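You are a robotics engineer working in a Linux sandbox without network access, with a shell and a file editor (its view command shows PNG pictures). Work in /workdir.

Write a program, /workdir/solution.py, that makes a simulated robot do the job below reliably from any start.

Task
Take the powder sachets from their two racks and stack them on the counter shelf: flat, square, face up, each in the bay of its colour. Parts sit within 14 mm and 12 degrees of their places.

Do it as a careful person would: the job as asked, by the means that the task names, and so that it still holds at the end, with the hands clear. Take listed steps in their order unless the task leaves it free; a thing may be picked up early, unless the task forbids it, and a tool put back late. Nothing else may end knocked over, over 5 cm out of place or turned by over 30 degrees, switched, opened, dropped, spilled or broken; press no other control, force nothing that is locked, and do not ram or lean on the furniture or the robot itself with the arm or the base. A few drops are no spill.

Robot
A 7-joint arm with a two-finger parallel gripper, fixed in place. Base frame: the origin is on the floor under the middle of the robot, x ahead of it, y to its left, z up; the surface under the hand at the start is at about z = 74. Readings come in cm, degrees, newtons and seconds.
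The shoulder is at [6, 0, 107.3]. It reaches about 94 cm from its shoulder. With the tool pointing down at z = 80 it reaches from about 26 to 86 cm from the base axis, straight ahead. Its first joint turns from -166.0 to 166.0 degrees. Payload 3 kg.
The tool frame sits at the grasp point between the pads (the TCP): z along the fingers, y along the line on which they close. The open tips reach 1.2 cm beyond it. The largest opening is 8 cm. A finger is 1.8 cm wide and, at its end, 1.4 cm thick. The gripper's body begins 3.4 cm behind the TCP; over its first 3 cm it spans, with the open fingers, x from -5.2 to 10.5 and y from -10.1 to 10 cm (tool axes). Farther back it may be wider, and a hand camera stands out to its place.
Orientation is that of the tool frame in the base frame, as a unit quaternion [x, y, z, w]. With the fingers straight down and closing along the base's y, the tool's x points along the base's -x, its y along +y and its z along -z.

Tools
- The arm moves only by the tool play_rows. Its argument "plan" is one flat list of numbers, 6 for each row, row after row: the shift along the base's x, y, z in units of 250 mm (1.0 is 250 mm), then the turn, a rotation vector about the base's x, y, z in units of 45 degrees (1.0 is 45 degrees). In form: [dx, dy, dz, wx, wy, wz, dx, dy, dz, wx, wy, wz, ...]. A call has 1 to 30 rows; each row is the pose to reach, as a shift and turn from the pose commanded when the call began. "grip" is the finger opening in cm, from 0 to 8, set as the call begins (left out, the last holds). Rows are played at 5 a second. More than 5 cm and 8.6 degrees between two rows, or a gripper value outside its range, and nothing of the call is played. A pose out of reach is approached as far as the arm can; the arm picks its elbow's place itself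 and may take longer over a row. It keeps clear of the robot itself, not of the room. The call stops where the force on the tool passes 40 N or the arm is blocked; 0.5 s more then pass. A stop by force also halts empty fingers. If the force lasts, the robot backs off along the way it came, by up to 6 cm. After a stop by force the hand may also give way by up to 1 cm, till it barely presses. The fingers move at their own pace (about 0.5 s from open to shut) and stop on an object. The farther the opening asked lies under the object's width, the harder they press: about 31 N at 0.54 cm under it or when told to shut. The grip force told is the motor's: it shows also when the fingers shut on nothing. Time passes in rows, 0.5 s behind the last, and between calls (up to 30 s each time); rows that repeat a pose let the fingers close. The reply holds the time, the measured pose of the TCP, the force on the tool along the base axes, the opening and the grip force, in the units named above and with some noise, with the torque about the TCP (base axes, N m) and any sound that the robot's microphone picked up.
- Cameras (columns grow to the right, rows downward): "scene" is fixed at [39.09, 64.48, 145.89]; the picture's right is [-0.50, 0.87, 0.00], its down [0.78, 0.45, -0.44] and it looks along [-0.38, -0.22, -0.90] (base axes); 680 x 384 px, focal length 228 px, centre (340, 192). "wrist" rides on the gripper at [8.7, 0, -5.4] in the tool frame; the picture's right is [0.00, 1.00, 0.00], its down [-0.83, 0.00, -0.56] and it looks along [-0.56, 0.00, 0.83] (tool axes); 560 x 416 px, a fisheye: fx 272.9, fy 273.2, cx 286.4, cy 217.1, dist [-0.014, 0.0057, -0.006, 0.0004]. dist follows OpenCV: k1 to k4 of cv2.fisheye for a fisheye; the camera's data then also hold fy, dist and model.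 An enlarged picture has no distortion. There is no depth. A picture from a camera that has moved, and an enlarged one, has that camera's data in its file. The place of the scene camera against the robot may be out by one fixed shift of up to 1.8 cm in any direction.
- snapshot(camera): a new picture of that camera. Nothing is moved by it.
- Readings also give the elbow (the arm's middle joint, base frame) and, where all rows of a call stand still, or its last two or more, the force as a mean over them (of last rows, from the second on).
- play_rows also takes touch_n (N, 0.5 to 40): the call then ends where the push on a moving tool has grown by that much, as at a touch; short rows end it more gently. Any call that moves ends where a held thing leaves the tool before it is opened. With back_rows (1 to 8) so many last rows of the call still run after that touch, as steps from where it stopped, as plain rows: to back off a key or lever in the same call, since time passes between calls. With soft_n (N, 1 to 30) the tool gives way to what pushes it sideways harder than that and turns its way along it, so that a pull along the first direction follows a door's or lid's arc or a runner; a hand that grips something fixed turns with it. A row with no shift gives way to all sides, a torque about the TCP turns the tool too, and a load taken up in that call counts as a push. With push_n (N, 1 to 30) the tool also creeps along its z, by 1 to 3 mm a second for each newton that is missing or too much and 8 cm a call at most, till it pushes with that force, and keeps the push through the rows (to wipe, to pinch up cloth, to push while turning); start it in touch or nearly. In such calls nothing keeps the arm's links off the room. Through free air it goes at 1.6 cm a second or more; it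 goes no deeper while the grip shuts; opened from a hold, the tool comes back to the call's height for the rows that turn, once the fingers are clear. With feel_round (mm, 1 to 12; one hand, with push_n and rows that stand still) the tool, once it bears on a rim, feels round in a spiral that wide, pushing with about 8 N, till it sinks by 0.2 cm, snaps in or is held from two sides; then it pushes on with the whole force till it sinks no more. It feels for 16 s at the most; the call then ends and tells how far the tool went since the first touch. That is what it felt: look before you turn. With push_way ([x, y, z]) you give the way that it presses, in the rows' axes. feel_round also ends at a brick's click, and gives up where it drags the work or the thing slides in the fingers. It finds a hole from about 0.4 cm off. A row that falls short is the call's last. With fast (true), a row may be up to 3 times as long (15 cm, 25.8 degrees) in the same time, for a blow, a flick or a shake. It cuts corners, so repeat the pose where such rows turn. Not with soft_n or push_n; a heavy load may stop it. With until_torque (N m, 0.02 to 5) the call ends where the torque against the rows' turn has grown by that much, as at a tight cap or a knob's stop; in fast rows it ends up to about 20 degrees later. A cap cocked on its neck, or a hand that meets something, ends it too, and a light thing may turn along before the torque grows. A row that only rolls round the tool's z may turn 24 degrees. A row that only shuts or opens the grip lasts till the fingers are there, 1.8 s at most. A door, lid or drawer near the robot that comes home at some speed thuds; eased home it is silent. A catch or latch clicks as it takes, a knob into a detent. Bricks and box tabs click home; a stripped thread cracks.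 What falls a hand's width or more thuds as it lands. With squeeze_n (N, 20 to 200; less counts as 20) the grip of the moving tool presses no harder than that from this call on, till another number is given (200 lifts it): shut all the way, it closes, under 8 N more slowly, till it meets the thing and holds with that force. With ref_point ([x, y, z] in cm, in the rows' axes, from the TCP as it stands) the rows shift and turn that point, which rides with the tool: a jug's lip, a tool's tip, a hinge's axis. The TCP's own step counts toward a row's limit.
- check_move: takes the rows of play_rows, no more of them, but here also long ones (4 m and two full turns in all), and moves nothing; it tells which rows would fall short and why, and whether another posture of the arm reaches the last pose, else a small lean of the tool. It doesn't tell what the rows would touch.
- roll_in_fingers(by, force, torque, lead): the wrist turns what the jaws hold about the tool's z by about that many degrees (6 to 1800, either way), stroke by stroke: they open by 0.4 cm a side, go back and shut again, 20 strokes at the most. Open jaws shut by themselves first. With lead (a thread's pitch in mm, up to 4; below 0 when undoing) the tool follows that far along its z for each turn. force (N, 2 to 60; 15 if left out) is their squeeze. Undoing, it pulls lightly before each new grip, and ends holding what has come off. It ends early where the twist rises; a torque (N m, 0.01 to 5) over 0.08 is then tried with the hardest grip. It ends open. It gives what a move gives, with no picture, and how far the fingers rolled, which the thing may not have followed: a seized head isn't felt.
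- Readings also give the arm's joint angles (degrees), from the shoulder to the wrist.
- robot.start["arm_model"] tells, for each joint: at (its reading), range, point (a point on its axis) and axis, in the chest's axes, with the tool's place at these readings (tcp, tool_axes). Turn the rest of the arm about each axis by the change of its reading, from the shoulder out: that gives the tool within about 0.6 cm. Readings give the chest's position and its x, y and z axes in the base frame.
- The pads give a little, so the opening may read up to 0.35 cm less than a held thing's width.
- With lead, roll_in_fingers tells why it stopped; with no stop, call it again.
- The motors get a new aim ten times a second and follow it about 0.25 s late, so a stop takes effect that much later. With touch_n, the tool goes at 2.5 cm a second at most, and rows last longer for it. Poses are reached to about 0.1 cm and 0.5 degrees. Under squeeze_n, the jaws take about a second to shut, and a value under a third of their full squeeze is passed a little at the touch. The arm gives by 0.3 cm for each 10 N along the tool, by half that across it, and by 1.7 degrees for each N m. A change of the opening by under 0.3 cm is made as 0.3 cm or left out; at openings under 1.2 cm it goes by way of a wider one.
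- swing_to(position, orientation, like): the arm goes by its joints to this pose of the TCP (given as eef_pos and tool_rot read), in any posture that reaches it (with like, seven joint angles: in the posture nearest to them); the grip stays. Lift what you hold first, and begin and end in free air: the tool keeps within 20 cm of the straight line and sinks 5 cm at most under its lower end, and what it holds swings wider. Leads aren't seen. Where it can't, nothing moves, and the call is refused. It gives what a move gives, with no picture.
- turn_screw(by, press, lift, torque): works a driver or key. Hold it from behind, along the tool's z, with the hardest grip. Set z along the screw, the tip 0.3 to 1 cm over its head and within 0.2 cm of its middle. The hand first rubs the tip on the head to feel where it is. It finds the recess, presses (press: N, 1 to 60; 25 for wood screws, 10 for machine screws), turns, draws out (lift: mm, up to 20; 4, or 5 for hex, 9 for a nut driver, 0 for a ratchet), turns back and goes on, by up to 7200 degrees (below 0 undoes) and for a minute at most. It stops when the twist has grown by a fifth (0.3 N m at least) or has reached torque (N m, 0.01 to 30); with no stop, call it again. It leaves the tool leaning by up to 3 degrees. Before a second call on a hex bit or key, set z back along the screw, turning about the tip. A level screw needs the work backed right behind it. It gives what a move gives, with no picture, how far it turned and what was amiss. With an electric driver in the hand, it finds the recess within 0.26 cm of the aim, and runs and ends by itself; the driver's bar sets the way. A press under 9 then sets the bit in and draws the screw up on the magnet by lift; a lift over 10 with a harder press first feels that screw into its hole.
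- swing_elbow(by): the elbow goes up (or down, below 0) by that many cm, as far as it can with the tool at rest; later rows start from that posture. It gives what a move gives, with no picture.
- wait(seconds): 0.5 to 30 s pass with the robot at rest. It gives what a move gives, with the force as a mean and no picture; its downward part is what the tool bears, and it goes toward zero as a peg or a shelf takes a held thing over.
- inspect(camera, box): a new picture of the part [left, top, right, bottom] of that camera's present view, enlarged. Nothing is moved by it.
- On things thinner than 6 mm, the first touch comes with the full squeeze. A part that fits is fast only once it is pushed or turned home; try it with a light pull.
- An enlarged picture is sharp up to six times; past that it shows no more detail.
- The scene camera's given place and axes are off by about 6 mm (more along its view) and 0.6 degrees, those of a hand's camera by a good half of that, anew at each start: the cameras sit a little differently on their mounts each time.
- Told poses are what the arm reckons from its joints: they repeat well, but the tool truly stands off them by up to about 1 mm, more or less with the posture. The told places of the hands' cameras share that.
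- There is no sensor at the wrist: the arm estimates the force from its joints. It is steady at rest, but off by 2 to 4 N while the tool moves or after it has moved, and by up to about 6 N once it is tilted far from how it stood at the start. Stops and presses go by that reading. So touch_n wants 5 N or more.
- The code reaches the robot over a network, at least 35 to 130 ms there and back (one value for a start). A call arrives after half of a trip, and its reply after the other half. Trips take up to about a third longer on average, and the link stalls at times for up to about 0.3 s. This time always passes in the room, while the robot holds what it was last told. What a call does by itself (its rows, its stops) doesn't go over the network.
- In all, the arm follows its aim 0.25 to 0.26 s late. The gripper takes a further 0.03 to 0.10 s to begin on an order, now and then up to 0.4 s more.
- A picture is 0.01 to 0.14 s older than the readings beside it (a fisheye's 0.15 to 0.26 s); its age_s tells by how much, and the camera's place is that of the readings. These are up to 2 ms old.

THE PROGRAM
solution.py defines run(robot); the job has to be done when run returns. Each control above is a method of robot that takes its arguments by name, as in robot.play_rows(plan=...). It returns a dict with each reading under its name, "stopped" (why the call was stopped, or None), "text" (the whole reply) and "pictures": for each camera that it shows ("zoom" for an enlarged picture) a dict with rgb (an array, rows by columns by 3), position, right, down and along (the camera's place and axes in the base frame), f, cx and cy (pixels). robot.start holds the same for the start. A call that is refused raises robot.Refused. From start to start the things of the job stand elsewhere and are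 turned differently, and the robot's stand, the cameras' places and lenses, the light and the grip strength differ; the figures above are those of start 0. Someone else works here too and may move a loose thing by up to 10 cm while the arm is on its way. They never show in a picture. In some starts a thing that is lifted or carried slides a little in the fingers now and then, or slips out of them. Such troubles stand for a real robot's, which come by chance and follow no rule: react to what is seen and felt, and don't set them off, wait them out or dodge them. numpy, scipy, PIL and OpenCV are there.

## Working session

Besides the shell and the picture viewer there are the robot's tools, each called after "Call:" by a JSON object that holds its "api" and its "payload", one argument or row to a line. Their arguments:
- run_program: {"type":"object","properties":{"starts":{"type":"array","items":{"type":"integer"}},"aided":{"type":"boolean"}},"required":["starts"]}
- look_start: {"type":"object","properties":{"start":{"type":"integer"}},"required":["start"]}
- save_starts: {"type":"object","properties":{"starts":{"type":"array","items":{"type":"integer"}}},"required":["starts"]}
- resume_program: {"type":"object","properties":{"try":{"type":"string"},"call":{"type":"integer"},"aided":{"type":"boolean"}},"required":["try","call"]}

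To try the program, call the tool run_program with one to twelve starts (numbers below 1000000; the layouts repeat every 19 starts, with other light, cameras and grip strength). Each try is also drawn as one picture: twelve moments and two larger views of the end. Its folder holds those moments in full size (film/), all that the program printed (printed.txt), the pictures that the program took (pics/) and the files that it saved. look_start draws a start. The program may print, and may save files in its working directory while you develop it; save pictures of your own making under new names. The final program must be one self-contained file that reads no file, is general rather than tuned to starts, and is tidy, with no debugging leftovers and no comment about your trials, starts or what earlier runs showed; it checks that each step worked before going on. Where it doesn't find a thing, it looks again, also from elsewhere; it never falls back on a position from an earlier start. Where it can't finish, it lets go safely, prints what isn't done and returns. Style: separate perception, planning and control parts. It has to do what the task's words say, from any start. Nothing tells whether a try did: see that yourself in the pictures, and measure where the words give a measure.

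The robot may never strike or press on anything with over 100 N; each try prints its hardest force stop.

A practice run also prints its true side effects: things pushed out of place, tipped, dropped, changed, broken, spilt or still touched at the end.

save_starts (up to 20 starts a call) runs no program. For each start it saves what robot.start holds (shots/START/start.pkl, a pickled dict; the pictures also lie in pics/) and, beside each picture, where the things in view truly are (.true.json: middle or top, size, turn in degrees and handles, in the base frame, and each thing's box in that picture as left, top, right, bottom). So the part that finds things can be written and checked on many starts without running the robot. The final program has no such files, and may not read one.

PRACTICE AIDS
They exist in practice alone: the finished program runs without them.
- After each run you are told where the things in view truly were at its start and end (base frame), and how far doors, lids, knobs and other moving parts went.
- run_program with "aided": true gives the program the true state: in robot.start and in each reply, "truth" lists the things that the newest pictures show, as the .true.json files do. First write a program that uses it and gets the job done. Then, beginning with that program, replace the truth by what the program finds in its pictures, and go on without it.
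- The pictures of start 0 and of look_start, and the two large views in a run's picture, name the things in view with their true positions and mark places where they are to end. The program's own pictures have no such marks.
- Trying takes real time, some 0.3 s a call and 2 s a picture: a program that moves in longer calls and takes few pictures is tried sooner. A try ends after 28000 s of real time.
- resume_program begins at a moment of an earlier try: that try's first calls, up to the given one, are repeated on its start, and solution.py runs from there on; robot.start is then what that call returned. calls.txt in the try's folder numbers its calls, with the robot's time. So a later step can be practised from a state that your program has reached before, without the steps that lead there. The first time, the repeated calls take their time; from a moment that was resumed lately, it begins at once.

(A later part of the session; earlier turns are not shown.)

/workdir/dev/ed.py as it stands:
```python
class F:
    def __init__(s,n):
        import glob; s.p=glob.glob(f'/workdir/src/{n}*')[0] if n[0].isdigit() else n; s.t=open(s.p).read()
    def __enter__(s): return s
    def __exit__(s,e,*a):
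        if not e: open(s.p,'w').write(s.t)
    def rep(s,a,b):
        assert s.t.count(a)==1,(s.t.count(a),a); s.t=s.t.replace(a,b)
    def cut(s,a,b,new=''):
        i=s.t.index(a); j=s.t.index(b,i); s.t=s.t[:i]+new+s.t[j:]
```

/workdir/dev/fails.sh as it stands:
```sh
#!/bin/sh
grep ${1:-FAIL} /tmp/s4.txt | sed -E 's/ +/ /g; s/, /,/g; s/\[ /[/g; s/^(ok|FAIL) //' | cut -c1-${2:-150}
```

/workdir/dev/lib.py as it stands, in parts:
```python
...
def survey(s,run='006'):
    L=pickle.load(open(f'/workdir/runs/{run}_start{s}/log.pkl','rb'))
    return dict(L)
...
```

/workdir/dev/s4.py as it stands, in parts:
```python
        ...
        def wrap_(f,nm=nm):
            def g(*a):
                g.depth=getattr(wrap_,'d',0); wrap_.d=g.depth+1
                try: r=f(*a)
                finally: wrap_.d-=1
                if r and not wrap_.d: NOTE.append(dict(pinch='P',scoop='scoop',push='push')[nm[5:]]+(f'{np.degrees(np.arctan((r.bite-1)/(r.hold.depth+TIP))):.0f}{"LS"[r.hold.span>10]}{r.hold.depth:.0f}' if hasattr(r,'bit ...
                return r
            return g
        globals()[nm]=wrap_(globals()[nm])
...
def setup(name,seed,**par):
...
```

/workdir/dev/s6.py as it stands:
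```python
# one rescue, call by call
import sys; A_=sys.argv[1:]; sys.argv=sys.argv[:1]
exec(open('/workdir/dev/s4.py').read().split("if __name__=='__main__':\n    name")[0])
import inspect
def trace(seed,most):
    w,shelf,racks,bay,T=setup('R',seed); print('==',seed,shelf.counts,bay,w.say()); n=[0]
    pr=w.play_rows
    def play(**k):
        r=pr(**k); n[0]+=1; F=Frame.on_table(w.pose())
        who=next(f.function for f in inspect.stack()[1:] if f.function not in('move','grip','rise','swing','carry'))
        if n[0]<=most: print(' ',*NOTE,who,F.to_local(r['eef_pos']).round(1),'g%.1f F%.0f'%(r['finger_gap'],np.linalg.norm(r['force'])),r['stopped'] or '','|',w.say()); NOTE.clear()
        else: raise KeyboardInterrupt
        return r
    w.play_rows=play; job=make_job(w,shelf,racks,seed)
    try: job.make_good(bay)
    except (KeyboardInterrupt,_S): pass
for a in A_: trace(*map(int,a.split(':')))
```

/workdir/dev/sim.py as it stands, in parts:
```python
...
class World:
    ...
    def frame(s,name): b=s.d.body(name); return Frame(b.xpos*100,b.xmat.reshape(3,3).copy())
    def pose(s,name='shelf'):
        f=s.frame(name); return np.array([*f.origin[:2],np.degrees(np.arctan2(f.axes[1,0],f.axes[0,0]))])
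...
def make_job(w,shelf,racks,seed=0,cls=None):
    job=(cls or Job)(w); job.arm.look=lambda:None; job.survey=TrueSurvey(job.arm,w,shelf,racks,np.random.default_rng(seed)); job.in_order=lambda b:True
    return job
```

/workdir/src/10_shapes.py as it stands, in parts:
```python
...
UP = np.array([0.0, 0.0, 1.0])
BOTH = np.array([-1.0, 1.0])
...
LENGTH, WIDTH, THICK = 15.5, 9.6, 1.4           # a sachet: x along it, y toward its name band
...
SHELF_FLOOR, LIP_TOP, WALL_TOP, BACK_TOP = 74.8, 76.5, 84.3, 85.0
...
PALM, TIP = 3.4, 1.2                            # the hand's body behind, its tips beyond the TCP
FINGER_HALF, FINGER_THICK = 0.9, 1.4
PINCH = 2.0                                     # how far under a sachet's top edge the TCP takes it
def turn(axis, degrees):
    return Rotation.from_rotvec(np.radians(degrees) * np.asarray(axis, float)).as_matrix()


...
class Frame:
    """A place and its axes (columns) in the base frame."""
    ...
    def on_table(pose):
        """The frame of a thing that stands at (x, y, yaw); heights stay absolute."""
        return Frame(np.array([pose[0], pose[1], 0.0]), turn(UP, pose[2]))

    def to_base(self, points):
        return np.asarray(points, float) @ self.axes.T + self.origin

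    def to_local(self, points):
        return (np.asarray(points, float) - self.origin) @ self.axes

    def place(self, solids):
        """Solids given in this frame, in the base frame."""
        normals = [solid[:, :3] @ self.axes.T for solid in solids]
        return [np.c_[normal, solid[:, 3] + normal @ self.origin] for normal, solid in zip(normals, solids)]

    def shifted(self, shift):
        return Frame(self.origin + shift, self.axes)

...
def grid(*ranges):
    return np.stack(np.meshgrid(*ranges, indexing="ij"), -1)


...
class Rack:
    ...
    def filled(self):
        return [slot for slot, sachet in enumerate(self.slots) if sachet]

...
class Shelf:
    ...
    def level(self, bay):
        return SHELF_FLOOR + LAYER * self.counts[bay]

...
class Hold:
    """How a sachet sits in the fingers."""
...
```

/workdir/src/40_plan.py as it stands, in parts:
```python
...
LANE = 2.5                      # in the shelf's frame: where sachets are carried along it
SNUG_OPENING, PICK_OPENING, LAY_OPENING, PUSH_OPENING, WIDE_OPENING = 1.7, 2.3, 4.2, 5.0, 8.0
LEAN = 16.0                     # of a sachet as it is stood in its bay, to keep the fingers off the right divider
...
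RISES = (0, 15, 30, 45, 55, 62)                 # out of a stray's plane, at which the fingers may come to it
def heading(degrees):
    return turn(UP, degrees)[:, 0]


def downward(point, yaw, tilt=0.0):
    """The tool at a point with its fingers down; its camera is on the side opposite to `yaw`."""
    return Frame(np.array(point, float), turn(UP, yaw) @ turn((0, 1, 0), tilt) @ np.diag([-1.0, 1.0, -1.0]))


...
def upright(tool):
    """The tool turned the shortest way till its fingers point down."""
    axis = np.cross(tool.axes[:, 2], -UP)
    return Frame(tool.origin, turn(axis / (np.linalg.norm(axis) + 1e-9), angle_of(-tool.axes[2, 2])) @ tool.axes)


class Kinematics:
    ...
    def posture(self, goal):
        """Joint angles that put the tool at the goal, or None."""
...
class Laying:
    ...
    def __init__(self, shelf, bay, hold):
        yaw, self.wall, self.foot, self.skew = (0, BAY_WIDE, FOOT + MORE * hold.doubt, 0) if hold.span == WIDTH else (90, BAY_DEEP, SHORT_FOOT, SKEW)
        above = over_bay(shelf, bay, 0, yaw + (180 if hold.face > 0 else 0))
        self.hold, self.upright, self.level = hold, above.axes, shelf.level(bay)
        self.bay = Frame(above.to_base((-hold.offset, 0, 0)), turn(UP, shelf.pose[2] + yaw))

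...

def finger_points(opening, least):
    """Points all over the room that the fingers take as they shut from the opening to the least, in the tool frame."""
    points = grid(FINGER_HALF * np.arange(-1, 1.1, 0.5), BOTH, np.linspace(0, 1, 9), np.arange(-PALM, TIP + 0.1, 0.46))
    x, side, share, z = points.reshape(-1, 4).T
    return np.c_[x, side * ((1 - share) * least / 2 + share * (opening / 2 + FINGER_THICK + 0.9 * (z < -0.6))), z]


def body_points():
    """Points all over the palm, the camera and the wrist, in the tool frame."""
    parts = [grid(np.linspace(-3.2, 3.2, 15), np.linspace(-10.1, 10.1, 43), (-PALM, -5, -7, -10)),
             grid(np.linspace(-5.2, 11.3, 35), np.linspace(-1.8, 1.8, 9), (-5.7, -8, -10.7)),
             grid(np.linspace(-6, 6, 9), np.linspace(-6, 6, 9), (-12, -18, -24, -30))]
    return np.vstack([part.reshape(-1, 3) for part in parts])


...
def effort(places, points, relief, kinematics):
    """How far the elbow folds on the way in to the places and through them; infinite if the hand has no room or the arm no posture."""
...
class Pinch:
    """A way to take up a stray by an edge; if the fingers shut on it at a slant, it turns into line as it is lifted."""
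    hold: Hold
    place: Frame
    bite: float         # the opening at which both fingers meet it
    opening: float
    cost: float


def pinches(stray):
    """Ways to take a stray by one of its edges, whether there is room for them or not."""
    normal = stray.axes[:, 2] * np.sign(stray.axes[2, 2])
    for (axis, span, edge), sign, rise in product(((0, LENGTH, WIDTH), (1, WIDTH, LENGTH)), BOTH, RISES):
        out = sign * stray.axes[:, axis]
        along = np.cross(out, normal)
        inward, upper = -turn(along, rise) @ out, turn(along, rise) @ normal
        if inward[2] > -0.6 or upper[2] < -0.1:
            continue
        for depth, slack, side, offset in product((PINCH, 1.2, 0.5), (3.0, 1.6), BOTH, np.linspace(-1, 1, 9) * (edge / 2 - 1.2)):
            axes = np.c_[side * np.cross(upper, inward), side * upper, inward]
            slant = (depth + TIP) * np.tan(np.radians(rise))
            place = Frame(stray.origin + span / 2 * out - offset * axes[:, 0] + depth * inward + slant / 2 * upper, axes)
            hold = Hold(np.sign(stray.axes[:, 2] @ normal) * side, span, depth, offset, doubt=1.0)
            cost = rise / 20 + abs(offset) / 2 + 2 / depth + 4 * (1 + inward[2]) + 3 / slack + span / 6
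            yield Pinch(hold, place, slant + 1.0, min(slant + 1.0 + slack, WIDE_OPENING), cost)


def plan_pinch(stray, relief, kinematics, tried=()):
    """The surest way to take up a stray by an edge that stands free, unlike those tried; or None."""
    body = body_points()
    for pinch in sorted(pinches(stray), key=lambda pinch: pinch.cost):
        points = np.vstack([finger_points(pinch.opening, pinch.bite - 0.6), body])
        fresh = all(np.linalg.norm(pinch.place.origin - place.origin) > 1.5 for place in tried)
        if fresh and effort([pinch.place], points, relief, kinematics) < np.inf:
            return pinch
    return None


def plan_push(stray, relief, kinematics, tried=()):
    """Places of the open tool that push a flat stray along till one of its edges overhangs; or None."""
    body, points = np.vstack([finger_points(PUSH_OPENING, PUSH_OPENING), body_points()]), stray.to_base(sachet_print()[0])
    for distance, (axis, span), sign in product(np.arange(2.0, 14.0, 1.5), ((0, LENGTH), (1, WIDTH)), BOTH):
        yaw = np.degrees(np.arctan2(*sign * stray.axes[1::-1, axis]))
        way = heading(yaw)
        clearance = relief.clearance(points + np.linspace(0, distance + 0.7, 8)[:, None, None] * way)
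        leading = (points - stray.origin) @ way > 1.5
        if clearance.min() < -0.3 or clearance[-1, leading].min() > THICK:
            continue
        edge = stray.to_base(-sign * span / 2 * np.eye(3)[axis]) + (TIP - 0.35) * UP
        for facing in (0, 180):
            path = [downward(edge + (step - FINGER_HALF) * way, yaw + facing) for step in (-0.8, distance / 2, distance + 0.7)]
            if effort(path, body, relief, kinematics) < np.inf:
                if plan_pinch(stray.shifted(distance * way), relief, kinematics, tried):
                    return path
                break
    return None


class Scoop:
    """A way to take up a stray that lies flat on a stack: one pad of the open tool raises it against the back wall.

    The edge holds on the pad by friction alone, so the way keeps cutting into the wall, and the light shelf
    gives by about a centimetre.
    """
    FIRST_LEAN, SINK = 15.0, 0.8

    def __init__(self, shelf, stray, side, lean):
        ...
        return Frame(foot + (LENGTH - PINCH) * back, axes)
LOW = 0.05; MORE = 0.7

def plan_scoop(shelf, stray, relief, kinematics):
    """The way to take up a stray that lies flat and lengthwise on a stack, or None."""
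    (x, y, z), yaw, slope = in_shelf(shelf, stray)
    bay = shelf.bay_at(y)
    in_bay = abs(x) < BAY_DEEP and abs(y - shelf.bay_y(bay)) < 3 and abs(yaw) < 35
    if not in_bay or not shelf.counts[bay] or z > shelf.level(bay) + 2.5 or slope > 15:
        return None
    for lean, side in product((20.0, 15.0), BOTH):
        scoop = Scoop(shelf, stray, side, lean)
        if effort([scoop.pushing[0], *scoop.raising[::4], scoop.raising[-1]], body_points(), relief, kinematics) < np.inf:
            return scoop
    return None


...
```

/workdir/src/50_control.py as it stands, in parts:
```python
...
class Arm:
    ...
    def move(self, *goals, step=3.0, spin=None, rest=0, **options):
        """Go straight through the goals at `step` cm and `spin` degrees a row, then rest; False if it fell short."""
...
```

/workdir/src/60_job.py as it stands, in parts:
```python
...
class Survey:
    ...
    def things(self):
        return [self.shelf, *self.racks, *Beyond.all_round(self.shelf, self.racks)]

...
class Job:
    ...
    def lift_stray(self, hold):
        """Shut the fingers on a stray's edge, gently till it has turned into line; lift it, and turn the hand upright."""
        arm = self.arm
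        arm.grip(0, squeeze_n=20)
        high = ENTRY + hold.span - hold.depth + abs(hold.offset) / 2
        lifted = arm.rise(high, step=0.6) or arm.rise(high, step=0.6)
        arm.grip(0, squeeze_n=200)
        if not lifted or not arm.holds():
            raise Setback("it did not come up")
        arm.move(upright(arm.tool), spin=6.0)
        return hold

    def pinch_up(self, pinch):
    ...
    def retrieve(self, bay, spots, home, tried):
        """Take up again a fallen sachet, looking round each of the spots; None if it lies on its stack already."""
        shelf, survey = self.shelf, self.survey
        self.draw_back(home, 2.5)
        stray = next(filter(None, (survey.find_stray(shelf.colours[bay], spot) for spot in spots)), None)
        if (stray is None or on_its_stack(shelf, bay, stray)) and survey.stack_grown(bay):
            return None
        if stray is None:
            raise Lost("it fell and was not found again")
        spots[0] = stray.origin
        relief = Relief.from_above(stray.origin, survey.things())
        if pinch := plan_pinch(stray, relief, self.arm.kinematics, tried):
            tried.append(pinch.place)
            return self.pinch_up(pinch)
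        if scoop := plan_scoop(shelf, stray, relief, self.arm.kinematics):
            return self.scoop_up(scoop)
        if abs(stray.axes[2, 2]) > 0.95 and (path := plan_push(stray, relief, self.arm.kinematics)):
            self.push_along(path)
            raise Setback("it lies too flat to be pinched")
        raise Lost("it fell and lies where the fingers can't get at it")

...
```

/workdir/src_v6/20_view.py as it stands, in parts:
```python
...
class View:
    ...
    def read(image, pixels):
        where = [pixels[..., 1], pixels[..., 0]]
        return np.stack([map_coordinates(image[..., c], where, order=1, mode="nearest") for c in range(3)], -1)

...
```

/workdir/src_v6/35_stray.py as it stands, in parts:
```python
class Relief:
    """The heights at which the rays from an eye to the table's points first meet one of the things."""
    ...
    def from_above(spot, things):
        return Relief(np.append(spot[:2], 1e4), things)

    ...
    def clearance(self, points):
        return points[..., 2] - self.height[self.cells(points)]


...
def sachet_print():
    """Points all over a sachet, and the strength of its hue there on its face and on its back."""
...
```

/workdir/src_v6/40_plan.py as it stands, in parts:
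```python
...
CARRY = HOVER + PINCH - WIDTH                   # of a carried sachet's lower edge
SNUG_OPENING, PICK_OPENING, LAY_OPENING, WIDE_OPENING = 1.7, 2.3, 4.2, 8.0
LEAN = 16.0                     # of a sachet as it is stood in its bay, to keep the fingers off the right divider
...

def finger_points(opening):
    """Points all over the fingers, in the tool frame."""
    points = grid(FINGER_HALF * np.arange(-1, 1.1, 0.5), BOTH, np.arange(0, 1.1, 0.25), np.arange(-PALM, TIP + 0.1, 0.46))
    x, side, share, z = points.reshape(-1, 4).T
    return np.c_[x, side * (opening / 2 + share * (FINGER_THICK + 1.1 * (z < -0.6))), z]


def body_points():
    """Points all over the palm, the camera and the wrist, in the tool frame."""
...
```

```bash
cd /workdir && export OMP_NUM_THREADS=1 OPENBLAS_NUM_THREADS=1; python3 dev/s6.py 18:12 | sed -E 's/ +/ /g'; cat > dev/s8.py <<'E'
# why a pinch is refused
import sys; A_=sys.argv[1:]; sys.argv=sys.argv[:1]
exec(open('/workdir/dev/s4.py').read().split("if __name__=='__main__':\n    name")[0])
def why(stray,things,F):
    relief=Relief.from_above(stray.origin,things); out=[]
    for p in pinches(stray):
        f=relief.clearance(p.place.to_base(finger_points(p.opening,p.bite-.6))).min(); b=relief.clearance(p.place.to_base(body_points())).min()
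        out.append((min(f,b),f,b,p))
    out.sort(key=lambda o:-o[0])
    for m,f,b,p in out[:4]: print('  f%.1f b%.1f'%(f,b),'span',p.hold.span,'d',p.hold.depth,'off %.1f'%p.hold.offset,'op %.1f'%p.opening,'z',(p.place.axes[:,2]@F.axes).round(2),F.to_local(p.place.origin).round(1),KIN.posture(p.place) is not None)
for a in A_:
    w,shelf,racks,bay,T=setup('R',int(a)); job=make_job(w,shelf,racks); F=Frame.on_table(shelf.pose); st=w.frame('stray')
    r=min(racks,key=lambda r:np.linalg.norm(r.pose[:2]-st.origin[:2])); print(a,w.say(),'rack',F.to_local((*r.pose[:2],0)).round(1),round(r.pose[2]-shelf.pose[2]),r.filled(),Frame.on_table(r.pose).to_local(st.origin).round(1))
    why(st,job.survey.things(),F)
E
python3 dev/s8.py 80 1 6 50 16
```

```text
== 18 [5, 1, 1] 0 [ 2.6 -20.6 84.9] y-2 s8 up
 P55L2 reach_down [ 2.3 -15.9 89.3] g8.0 F0 | [ 2.6 -20.6 84.9] y-2 s8 up
 reach_down [ 2.7 -18.4 84.9] g8.0 F0 | [ 2.6 -20.6 84.9] y-2 s8 up
 lift_stray [ 2.7 -17.5 84.9] g0.8 F2 | [ 3.5 -21.7 78.4] y5 s63 dn
 lift_stray [ 2.7 9.8 95.9] g0.7 F4 | [ 3.6 5.6 78.4] y5 s63 dn
 lift_stray [ 2.7 9.8 95.9] g0.7 F4 | [ 3.6 5.6 78.4] y5 s63 dn
 lift_stray [ 5.6 8.1 96. ] g0.7 F3 | [ 6.5 4. 78.4] y7 s63 dn
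 stand [ 2.8 5.3 94.8] g0.6 F30 force | [ 4. -7.2 78.4] y5 s63 dn
 !to_the_shelf lift_clear [ 2.8 8.2 95.9] g0.6 F12 | [ 3.9 -4.7 78.4] y5 s63 dn
 stand [ 2.8 4.9 94.6] g0.6 F13 force | [ 3.9 -7.6 78.4] y5 s63 dn
 !to_the_shelf lift_clear [ 2.8 5.8 95.9] g0.0 F0 | [ 3.9 -6.9 78.4] y5 s63 dn
 stand [ 0.4 6.6 96. ] g0.0 F0 | [ 3.6 -26.8 78.4] y4 s63 dn
 !moved stand [-0.1 10.8 96. ] g0.0 F0 | [ 3.6 -26.8 78.4] y4 s63 dn
80 [  2.6 -30.3  80.2] y-89 s0 dn rack [ 10.5 -32.7   0. ] -3 [0] [-8.   2.  80.2]
  f-2.0 b-2.0 span 9.6 d 0.5 off -6.5 op 5.0 z [-0.57 -0.01 -0.82] [  6.  -23.7  80.5] False
  f-2.0 b-2.0 span 9.6 d 0.5 off 6.5 op 5.0 z [-0.57 -0.01 -0.82] [  6.  -23.7  80.5] False
  f-2.0 b-0.7 span 9.6 d 0.5 off -6.5 op 5.8 z [-0.47 -0.01 -0.88] [  5.7 -23.7  80.5] True
  f-2.0 b-0.7 span 9.6 d 0.5 off 6.5 op 5.8 z [-0.47 -0.01 -0.88] [  5.7 -23.7  80.5] True
1 [ 2.9 33.2 82.1] y83 s36 dn rack [ 3.4 34.6  0. ] -7 [2, 5, 7] [-0.3 -1.4 82.1]
  f-0.9 b3.6 span 9.6 d 0.5 off 6.5 op 6.4 z [ 0.02 -0.   -1.  ] [ 6.3 39.4 84.4] True
  f-0.9 b3.6 span 9.6 d 0.5 off 6.5 op 5.0 z [ 0.02 -0.   -1.  ] [ 6.3 39.4 84.4] True
  f-0.9 b3.6 span 9.6 d 0.5 off 4.9 op 6.4 z [ 0.02 -0.   -1.  ] [ 6.1 37.8 84.4] True
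  f-0.9 b3.6 span 9.6 d 0.5 off 4.9 op 5.0 z [ 0.02 -0.   -1.  ] [ 6.1 37.8 84.4] True
6 [ 5.3 22.  77.6] y-3 s45 up rack [ 3.4 34.6  0. ] -7 [2, 5, 7] [  3.4 -12.2  77.6]
  f5.3 b-1.1 span 9.6 d 0.5 off -6.5 op 5.7 z [-0.   -0.01 -1.  ] [11.7 19.2 80.5] True
  f5.3 b-1.1 span 9.6 d 0.5 off 6.5 op 5.7 z [-0.   -0.01 -1.  ] [11.7 19.2 80.5] True
  f5.3 b-1.1 span 9.6 d 0.5 off -6.5 op 4.3 z [-0.   -0.01 -1.  ] [11.7 19.2 80.5] True
  f5.3 b-1.1 span 9.6 d 0.5 off 6.5 op 4.3 z [-0.   -0.01 -1.  ] [11.7 19.2 80.5] True
50 [  4.  -22.1  77.3] y0 s41 up rack [  4.5 -33.5   0. ] 0 [] [-0.5 11.5 77.3]
  f-0.8 b-0.4 span 9.6 d 0.5 off 0.0 op 4.3 z [ 0.    0.07 -1.  ] [  4.  -24.8  80.1] True
  f-0.8 b-0.4 span 9.6 d 0.5 off 0.0 op 4.3 z [ 0.    0.07 -1.  ] [  4.  -24.8  80.1] True
  f-0.8 b-0.4 span 9.6 d 0.5 off 1.6 op 4.3 z [ 0.    0.07 -1.  ] [  2.3 -24.8  80.1] True
  f-0.8 b-0.4 span 9.6 d 0.5 off -1.6 op 4.3 z [ 0.    0.07 -1.  ] [  2.3 -24.8  80.1] True
16 [ 14.  -30.7  79.3] y88 s90 up rack [  7.  -31.8   0. ] -2 [0, 2, 4, 5] [ 7.   1.4 79.3]
  f0.2 b1.1 span 9.6 d 0.5 off 6.5 op 2.6 z [ 0. -0. -1.] [ 13.7 -37.2  83.6] True
  f0.2 b0.9 span 9.6 d 0.5 off 4.9 op 2.6 z [ 0. -0. -1.] [ 13.8 -35.6  83.6] True
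  f0.2 b0.9 span 9.6 d 0.5 off 3.3 op 2.6 z [ 0. -0. -1.] [ 13.8 -34.   83.6] True
  f0.2 b0.9 span 9.6 d 0.5 off -1.6 op 2.6 z [ 0. -0. -1.] [ 13.9 -32.3  83.6] True
```

```bash
cd /workdir && python3 - <<'E'
exec(open('dev/ed.py').read())
with F('40') as f:
    f.rep("FOOT + MORE * hold.doubt","FOOT + hold.doubt / 2"); f.rep("; MORE = 0.7","")
    f.cut("def finger_points","def body_points",'''def finger_points(opening):
    """Points all over the room that the fingers take as they shut from this opening, in the tool frame."""
    points = grid(FINGER_HALF * np.arange(-1, 1.1, 0.5), np.linspace(-1, 1, 27), np.arange(-PALM, TIP + 0.1, 0.46))
    x, share, z = points.reshape(-1, 3).T
    return np.c_[x, share * (opening / 2 + FINGER_THICK + 0.9 * (z < -0.7)), z]


''')
    f.rep("    bite: float         # the opening at which both fingers meet it\n","")
    f.rep("(PINCH, 1.2, 0.5), (3.0, 1.6)","(PINCH, 1.2, 0.3), (4.0, 2.5)")
    f.rep("cost = rise / 20 + abs(offset) / 2 + 2 / depth + 4 * (1 + inward[2]) + 3 / slack + span / 6","cost = rise / 20 + abs(offset) / 2 + 2 / (depth + 0.2) + 4 * (1 + inward[2]) + 5 / slack + span / 6")
    f.rep("yield Pinch(hold, place, slant + 1.0, min(slant + 1.0 + slack, WIDE_OPENING), cost)","if depth > 1 or rise < 40:\n                yield Pinch(hold, place, min(slant + slack, WIDE_OPENING), cost)")
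    f.cut("def plan_pinch","class Scoop",'''def plan_pinch(stray, relief, kinematics, tried=()):
    """The surest way to take up a stray by an edge that stands free, apart from the places tried; or None."""
    body = body_points()
    for pinch in sorted(pinches(stray), key=lambda pinch: pinch.cost):
        fresh = all(np.linalg.norm(pinch.place.origin - place.origin) > 1.0 for place in tried)
        if fresh and effort([pinch.place], np.vstack([finger_points(pinch.opening), body]), relief, kinematics) < np.inf:
            return pinch
    return None


def plan_push(stray, relief, kinematics):
    """Places of the shut tool that push a stray along, on what bears it, till it can be pinched; or None."""
    hand, points = np.vstack([finger_points(0), body_points()]), stray.to_base(sachet_print()[0])
    under = -THICK * stray.axes[:, 2] * np.sign(stray.axes[2, 2])
    for distance, (axis, span), sign in product(np.arange(2.0, 17.0, 1.5), ((0, LENGTH), (1, WIDTH)), BOTH):
        inward, along = sign * stray.axes[:, axis], stray.axes[:, 1 - axis]
        yaw = np.degrees(np.arctan2(inward[1], inward[0]))
        way = heading(yaw)
        moving = points + np.linspace(0, distance + 0.6, 12)[:, None, None] * way
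        leading = ((points - stray.origin) @ way > 1.0) & (points[:, 2] > stray.origin[2] - 1.0)
        if abs(inward[2]) > 0.25 or relief.clearance(moving).min() < -0.5 or relief.clearance(moving[-1, leading] + under).min() > 0:
            continue
        for aside, facing in product((0, 3 * along[2]), (0, 180, 90, -90)):
            edge = stray.origin - span / 2 * inward + aside * along + (TIP - 0.35 - abs(along[2])) * UP
            edge -= (FINGER_THICK if facing % 180 else FINGER_HALF) * way
            path = [downward(edge + step * way, yaw + facing) for step in (-1.0, distance / 2, distance + 0.6)]
            if effort(path, hand, relief, kinematics) < np.inf:
                if plan_pinch(stray.shifted(distance * way), relief, kinematics):
                    return path
                break
    return None


''')
    f.rep("LAY_OPENING, PUSH_OPENING, WIDE_OPENING = 1.7, 2.3, 4.2, 5.0, 8.0","LAY_OPENING, WIDE_OPENING = 1.7, 2.3, 4.2, 8.0")
with F('60') as f:
    f.rep("PUSH_OPENING","0")
    f.rep("if abs(stray.axes[2, 2]) > 0.95 and (path := plan_push(stray, relief, self.arm.kinematics)):","if path := plan_push(stray, relief, self.arm.kinematics):")
    f.rep("        arm.move(upright(arm.tool), spin=6.0)\n        return hold\n","        arm.move(upright(arm.tool), spin=6.0)\n        return replace(hold, depth=min(hold.depth, np.interp(arm.gap, (0.3, 1.1, 1.15), (-1.2, 0.3, PINCH))))\n")
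with F('/workdir/dev/s4.py') as f:
    f.cut("(f'{np.degrees(np.arctan((r.bite",")\n                return r","(f'{np.degrees(np.arcsin(abs(r.place.axes[:,2]@a[0].axes[:,2]))):.0f}{\"LS\"[r.hold.span>10]}{r.hold.depth:.0f}' if hasattr(r,'cost') else '')")
with F('/workdir/dev/s8.py') as f: f.rep("finger_points(p.opening,p.bite-.6)","finger_points(p.opening)")
E
export OMP_NUM_THREADS=1 OPENBLAS_NUM_THREADS=1; (time python3 dev/s4.py R "range(100,360)") > /tmp/o.txt 2>&1; tail -5 /tmp/o.txt
```

```text
R lost time 0.730 of 2.92 peak 50 cpu 3.7 | bayflat 57/71 counter 0/9 floor 0/2 onlip 0/2 racktop 9/23 steep 105/126 tilted 22/27

real	8m20.517s
user	16m29.869s
sys	0m0.671s
```

```bash
cd /workdir && dev/fails.sh FAIL 135 | grep -vE '^ *[0-9]+ (counter|floor|onlip)' | python3 -c "
import sys,re
for l in sys.stdin:
    m=re.match(r'(\d+) (\w+) (k\S+ b\d) (\[.*?\] y\S+ s\d+ \w\w) -> (\[.*?\] y\S+ s\d+ \w\w) (.*)',l.strip())
    print(m[1],m[2][:4],m[3],m[4],'=' if m[4]==m[5] else '> '+m[5],m[6])"
```

```text
117 bayf k[6,6,3] b2 [0.2 -0.4 84.7] y-19 s5 up > [1. -1.3 84.7] y-3 s5 up F1 scoop !miss scoop !miss scoop !miss scoop !miss scoop
129 bayf k[4,1,1] b0 [-1.1 12.1 81.3] y-4 s0 dn > [-25.7 11.2 0.7] y-3 s0 dn F3 scoop fell !GONE
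133 bayf k[6,6,5] b2 [2.1 11.7 84.9] y16 s8 up > [1.1 12.6 84.7] y4 s5 up F1 scoop !miss scoop !miss scoop !miss scoop !miss scoop
137 bayf k[6,6,3] b2 [2. 11.9 84.9] y24 s7 up > [2.2 11.9 84.9] y22 s7 up F0 scoop !miss scoop !miss scoop !miss scoop !miss scoop
158 bayf k[6,6,5] b2 [1. -0.2 84.8] y-16 s6 up > [1.3 -0.8 84.7] y-6 s5 up F1 scoop !miss scoop !miss scoop !miss scoop !miss scoop
162 bayf k[1,0,0] b2 [-0.2 -12.3 75.5] y3 s0 dn = F0 !NOPLAN
189 bayf k[6,1,1] b1 [1.6 11.7 84.7] y-1 s6 up > [1.1 11.3 84.7] y0 s5 up F1 scoop !miss scoop !miss scoop !miss scoop !miss scoop
223 bayf k[6,6,3] b2 [2.4 -1.7 84.9] y-0 s7 up > [1.2 -1.4 84.7] y-0 s5 up F0 scoop !miss scoop !miss scoop !miss scoop !miss scoop
252 bayf k[6,3,1] b1 [-0.1 0.3 79.9] y-7 s0 dn > [-18.2 -1.1 74.7] y2 s0 up F3 scoop fell !NOPLAN
267 bayf k[6,3,1] b1 [0.3 0.7 79.9] y1 s0 dn > [-4.6 1.9 81.9] y-76 s22 up F4 scoop fell !NOPLAN
274 bayf k[6,6,5] b2 [2.5 7.8 85.1] y-1 s8 up > [0.8 8. 84.7] y-0 s10 up F1 push ! !NOPLAN
280 bayf k[6,6,5] b2 [-0.5 -11.3 82.7] y-11 s0 up > [-0.4 -11.3 82.7] y-11 s0 up F0 !NOPLAN
285 bayf k[0,0,0] b0 [-0.7 12.1 75.5] y-1 s0 dn = F0 !NOPLAN
353 bayf k[6,6,2] b2 [-0.2 -11.8 78.4] y2 s0 dn > [-18.4 -11.8 74.7] y-3 s0 up F3 scoop fell !NOPLAN
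120 rack k[6,6,3] b2 [-4.5 27. 80.2] y87 s0 dn > [-12.4 -11.9 77.2] y0 s22 up F21 P62L2 laid P62S1 !miss !NOPLAN
122 rack k[6,6,2] b2 [-1.8 -25.7 80.5] y89 s19 up > [-19.5 -18.9 74.7] y7 s0 up F13 P55S1 fell !NOPLAN
178 rack k[6,6,1] b2 [0.2 -29.8 80.2] y81 s0 dn = F0 !NOPLAN
191 rack k[6,6,5] b2 [4.6 32.6 80.2] y84 s0 up = F0 !NOPLAN
192 rack k[6,4,1] b1 [21.3 -31.2 80.2] y79 s0 dn = F0 !NOPLAN
198 rack k[6,6,2] b2 [-1.4 -31.1 80.2] y83 s0 dn = F0 !NOPLAN
199 rack k[6,5,1] b1 [10.7 -32.8 80.2] y76 s0 up = F0 !NOPLAN
200 rack k[6,4,1] b1 [9.3 -27.3 80.2] y-82 s0 dn = F0 !NOPLAN
203 rack k[6,6,2] b2 [1. -27.6 80.2] y84 s0 dn > [1.1 -11.2 82.4] y18 s33 up F17 push ! P55L2 !met P55L1 laid !NOPLAN
227 rack k[6,1,1] b1 [-1.8 30.9 81.4] y77 s21 up = F0 !NOPLAN
240 rack k[6,4,1] b1 [9.4 -28.6 80.2] y-72 s0 up = F0 !NOPLAN
268 rack k[6,6,5] b2 [8.8 -23.6 80.2] y17 s0 dn = F0 !NOPLAN
275 rack k[6,6,4] b2 [-2.5 31.6 80.2] y85 s0 up = F0 !NOPLAN
278 rack k[6,5,1] b1 [10.8 -27.5 80.2] y-46 s0 up = F0 !NOPLAN
108 stee k[6,6,3] b2 [5.3 30.3 79.3] y-81 s86 up = F0 !NOPLAN
114 stee k[6,6,1] b2 [1. -22.5 77. ] y-1 s36 dn = F0 !NOPLAN
125 stee k[6,6,3] b2 [0.6 22.9 77.4] y-6 s42 up = F0 !NOPLAN
136 stee k[1,0,1] b1 [12.2 29.1 79.3] y-88 s90 dn = F0 !NOPLAN
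146 stee k[6,6,2] b2 [0.8 -22.2 77.7] y4 s48 up = F0 !NOPLAN
152 stee k[1,1,1] b0 [-3.7 27.7 79.3] y-89 s86 dn = F0 !NOPLAN
155 stee k[3,1,1] b0 [11.8 -24.1 80.2] y90 s52 dn > [-14.8 18. 74.7] y83 s0 dn F35 P0S2 laid !NOPLAN
159 stee k[6,6,2] b2 [2.6 -20.4 78.5] y-0 s66 up > [-18.8 -14.9 74.7] y-4 s0 up F4 P0L0 fell scoop fell !NOPLAN
160 stee k[6,2,1] b1 [7. 22.5 77.2] y-8 s38 dn = F0 !NOPLAN
204 stee k[6,2,1] b1 [-0.4 1.6 82.2] y33 s33 up = F0 !NOPLAN
220 stee k[6,6,4] b2 [1.8 -21.9 77.7] y1 s47 dn = F0 !NOPLAN
254 stee k[6,1,1] b1 [0.8 -0.6 81.4] y-20 s40 up = F0 !NOPLAN
265 stee k[3,1,1] b0 [0.5 0.8 81.5] y21 s38 dn > [-31.4 3.9 0.7] y46 s0 up F9 P45S1 laid !GONE
287 stee k[6,6,3] b2 [9.6 29. 82.1] y80 s36 dn = F0 !NOPLAN
289 stee k[6,6,3] b2 [-2.3 23.6 77.4] y-13 s43 dn = F0 !NOPLAN
297 stee k[1,0,0] b2 [2.4 -22.4 77. ] y-1 s36 up = F0 !NOPLAN
301 stee k[5,1,1] b0 [4.9 -20.4 78.6] y3 s70 up = F0 !NOPLAN
336 stee k[6,6,5] b2 [2.2 -21.7 77.7] y-0 s48 dn = F0 !NOPLAN
340 stee k[6,6,2] b2 [-1.9 -9.5 82.1] y57 s33 dn = F0 !NOPLAN
341 stee k[6,3,1] b1 [2.6 -21.6 78.1] y-3 s55 up = F0 !NOPLAN
347 stee k[3,1,1] b0 [-0.9 -11. 81.3] y26 s36 dn = F0 !NOPLAN
213 tilt k[6,4,1] b1 [9.2 -22.9 76.6] y-3 s30 dn = F0 !NOPLAN
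277 tilt k[6,2,1] b1 [-2.6 21.4 82.6] y-46 s25 up = F0 !NOPLAN
318 tilt k[6,6,5] b2 [-0. -9.6 83.8] y-4 s20 dn = F0 !NOPLAN
330 tilt k[6,6,5] b2 [1.7 -12.8 84. ] y-1 s12 up > [2.3 -11.9 84.1] y0 s14 up F21 scoop !miss scoop !miss !NOPLAN
349 tilt k[4,1,1] b0 [-3.5 11.9 81.3] y5 s0 dn > [-17.7 15.3 74.7] y-1 s0 up F18 P62S1 !miss P62L1 fell P55L2 !miss !NOPLAN
```

```bash
cd /workdir && grep FAIL /tmp/s4.txt | grep -vE 'counter k|floor k|onlip k' | awk '{print $2}' | paste -sd, > /tmp/hard.txt; python3 - <<'E'
exec(open('dev/ed.py').read())
with F('40') as f:
    f.cut("def pinches","def plan_pinch",'''def pinches(stray):
    """Ways to take a stray by one of its edges, whether there is room for them or not.

    The top edge of a leaning one may be met with a fingertip only: as the fingers shut, they heave it up between them.
    """
    normal = stray.axes[:, 2] * np.sign(stray.axes[2, 2])
    for (axis, span, edge), sign, heave, rise in product(((0, LENGTH, WIDTH), (1, WIDTH, LENGTH)), BOTH, HEAVES, RISES):
        out = sign * stray.axes[:, axis]
        along = np.cross(out, normal)
        inward, upper = -turn(along, heave + rise) @ out, turn(along, heave + rise) @ normal
        if inward[2] > -0.6 or upper[2] < -0.1 or heave and out[2] < 0.45:
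            continue
        heaved = span * (turn(along, heave) @ out - out)
        for depth, slack, side, offset in product((PINCH, 1.2, 0.3), (4.0, 2.5), BOTH, np.linspace(-1, 1, 9) * (edge / 2 - 1.2)):
            slant = (depth + TIP) * np.tan(np.radians(rise))
            opening = slant + slack + 2 * heaved @ upper
            if opening > WIDE_OPENING + 1 or depth + TIP + heaved @ inward < (1.6 if rise > 40 else 0.5):
                continue
            axes = np.c_[side * np.cross(upper, inward), side * upper, inward]
            place = stray.origin + span / 2 * out + heaved - offset * axes[:, 0] + depth * inward + slant / 2 * upper
            hold = Hold(np.sign(stray.axes[:, 2] @ normal) * side, span, depth, offset, doubt=1.0)
            cost = (rise + 4 * heave) / 20 + abs(offset) / 2 + 2 / (depth + 0.2) + 4 * (1 + inward[2]) + 5 / slack + span / 6
            yield Pinch(hold, Frame(place, axes), min(opening, WIDE_OPENING), cost)


''')
    f.rep("RISES =","HEAVES = (0, 7, 12, 18)                         # by which a finger may steepen a leaning stray\nRISES =")
    f.rep("if not in_bay or not shelf.counts[bay] or z > shelf.level(bay) + 2.5 or slope > 15:","if not in_bay or not shelf.counts[bay] or z > min(shelf.level(bay) + 2.5, WALL_TOP - 0.7) or slope > 15:")
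E
export OMP_NUM_THREADS=1 OPENBLAS_NUM_THREADS=1; cat > dev/f2.sh <<'E'
#!/bin/sh
/workdir/dev/fails.sh ${1:-FAIL} ${2:-135} | grep -vE '^ *[0-9]+ (counter|floor|onlip)' | python3 -c "
import sys,re
for l in sys.stdin:
    m=re.match(r'(\d+) (\w+) (k\S+ b\d) (\[.*?\] y\S+ s\d+ \w\w) -> (\[.*?\] y\S+ s\d+ \w\w) (.*)',l.strip())
    print(m[1],m[2][:4],m[3],m[4],'=' if m[4]==m[5] else '> '+m[5],m[6])"
E
chmod +x dev/f2.sh; time python3 dev/s4.py R "[$(cat /tmp/hard.txt)]" steep,tilted,bayflat; dev/f2.sh; python3 dev/s8.py 108 136 152
```

```text
R lost time 1.935 of 2.86 peak 35 cpu 4.6 | bayflat 2/14 steep 10/21 tilted 1/5
129 bayf k[4,1,1] b0 [-1.1 12.1 81.3] y-4 s0 dn > [-25.7 11.2 0.7] y-3 s0 dn F3 scoop fell !GONE
133 bayf k[6,6,5] b2 [2.1 11.7 84.9] y16 s8 up > [-0.9 -25.1 80.2] y-10 s0 dn F28 push ! P45L1 fell !NOPLAN
158 bayf k[6,6,5] b2 [1. -0.2 84.8] y-16 s6 up > [1. -0.2 84.8] y-16 s5 up F0 !NOPLAN
162 bayf k[1,0,0] b2 [-0.2 -12.3 75.5] y3 s0 dn = F0 !NOPLAN
189 bayf k[6,1,1] b1 [1.6 11.7 84.7] y-1 s6 up > [0.8 11.5 84.2] y0 s0 up F12 push ! push ! !NOPLAN
223 bayf k[6,6,3] b2 [2.4 -1.7 84.9] y-0 s7 up > [-34.3 -15.3 0.7] y7 s0 up F32 push ! push ! P45L2 fell !GONE
252 bayf k[6,3,1] b1 [-0.1 0.3 79.9] y-7 s0 dn > [-18.2 -1.1 74.7] y2 s0 up F3 scoop fell !NOPLAN
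267 bayf k[6,3,1] b1 [0.3 0.7 79.9] y1 s0 dn > [-4.6 1.9 81.9] y-76 s22 up F4 scoop fell !NOPLAN
274 bayf k[6,6,5] b2 [2.5 7.8 85.1] y-1 s8 up > [0.8 8. 84.7] y-0 s10 up F1 push ! !NOPLAN
280 bayf k[6,6,5] b2 [-0.5 -11.3 82.7] y-11 s0 up > [-0.4 -11.3 82.7] y-11 s0 up F0 !NOPLAN
285 bayf k[0,0,0] b0 [-0.7 12.1 75.5] y-1 s0 dn = F0 !NOPLAN
353 bayf k[6,6,2] b2 [-0.2 -11.8 78.4] y2 s0 dn > [-18.4 -11.8 74.7] y-3 s0 up F3 scoop fell !NOPLAN
108 stee k[6,6,3] b2 [5.3 30.3 79.3] y-81 s86 up = F0 !NOPLAN
114 stee k[6,6,1] b2 [1. -22.5 77. ] y-1 s36 dn = F0 !NOPLAN
125 stee k[6,6,3] b2 [0.6 22.9 77.4] y-6 s42 up = F0 !NOPLAN
136 stee k[1,0,1] b1 [12.2 29.1 79.3] y-88 s90 dn = F0 !NOPLAN
152 stee k[1,1,1] b0 [-3.7 27.7 79.3] y-89 s86 dn = F0 !NOPLAN
155 stee k[3,1,1] b0 [11.8 -24.1 80.2] y90 s52 dn > [-14.8 18. 74.7] y83 s0 dn F35 P0S2 laid !NOPLAN
159 stee k[6,6,2] b2 [2.6 -20.4 78.5] y-0 s66 up > [-18.8 -14.9 74.7] y-4 s0 up F4 P0L0 fell scoop fell !NOPLAN
160 stee k[6,2,1] b1 [7. 22.5 77.2] y-8 s38 dn = F0 !NOPLAN
289 stee k[6,6,3] b2 [-2.3 23.6 77.4] y-13 s43 dn > [-18.4 22.5 74.7] y-16 s0 dn F10 P48L1 fell push ! !NOPLAN
297 stee k[1,0,0] b2 [2.4 -22.4 77. ] y-1 s36 up = F0 !NOPLAN
347 stee k[3,1,1] b0 [-0.9 -11. 81.3] y26 s36 dn = F0 !NOPLAN
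213 tilt k[6,4,1] b1 [9.2 -22.9 76.6] y-3 s30 dn = F0 !NOPLAN
277 tilt k[6,2,1] b1 [-2.6 21.4 82.6] y-46 s25 up = F0 !NOPLAN
318 tilt k[6,6,5] b2 [-0. -9.6 83.8] y-4 s20 dn = F0 !NOPLAN
349 tilt k[4,1,1] b0 [-3.5 11.9 81.3] y5 s0 dn > [-17.7 15.3 74.7] y-1 s0 up F18 P62S1 !miss P62L1 fell P55L2 !miss !NOPLAN
108 [ 5.3 30.3 79.3] y-81 s86 up rack [ 5.  31.2  0. ] 9 [2, 5] [ 0.1 -1.  79.3]
  f-0.7 b2.0 span 9.6 d 1.2 off 3.3 op 2.5 z [-0.06 -0.01 -1.  ] [ 6.  27.1 82.9] True
  f-0.7 b2.0 span 9.6 d 1.2 off -3.3 op 2.5 z [-0.06 -0.01 -1.  ] [ 6.  27.1 82.9] True
  f-0.7 b2.9 span 9.6 d 0.3 off 3.3 op 2.5 z [-0.06 -0.01 -1.  ] [ 6.  27.1 83.8] True
  f-0.7 b2.9 span 9.6 d 0.3 off -3.3 op 2.5 z [-0.06 -0.01 -1.  ] [ 6.  27.1 83.8] True
136 [12.2 29.1 79.3] y-88 s90 dn rack [ 5.  30.5  0. ] 2 [0, 1, 2, 3, 4, 5, 7] [ 7.1 -1.6 79.3]
  f0.8 b2.7 span 9.6 d 0.3 off -6.5 op 2.5 z [ 0. -0. -1.] [12.4 22.6 83.8] True
  f0.8 b2.7 span 9.6 d 0.3 off 6.5 op 2.5 z [ 0. -0. -1.] [12.4 22.6 83.8] True
  f0.8 b3.0 span 9.6 d 0.3 off -4.9 op 2.5 z [ 0. -0. -1.] [12.4 24.2 83.8] True
  f0.8 b3.0 span 9.6 d 0.3 off 4.9 op 2.5 z [ 0. -0. -1.] [12.4 24.2 83.8] True
152 [-3.7 27.7 79.3] y-89 s86 dn rack [-3.7 29.6  0. ] 1 [0, 1, 2, 3, 5, 7] [-0.1 -1.9 79.3]
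  f0.6 b2.4 span 9.6 d 0.3 off -6.5 op 2.5 z [ 0.07  0.   -1.  ] [-3.9 21.2 83.8] True
  f0.6 b2.4 span 9.6 d 0.3 off 6.5 op 2.5 z [ 0.07  0.   -1.  ] [-3.9 21.2 83.8] True
  f-0.3 b2.4 span 9.6 d 0.3 off -4.9 op 2.5 z [ 0.07  0.   -1.  ] [-4.  22.8 83.8] True
  f-0.3 b2.4 span 9.6 d 0.3 off 4.9 op 2.5 z [ 0.07  0.   -1.  ] [-4.  22.8 83.8] True
real	1m39.025s
user	3m8.572s
sys	0m0.425s
```

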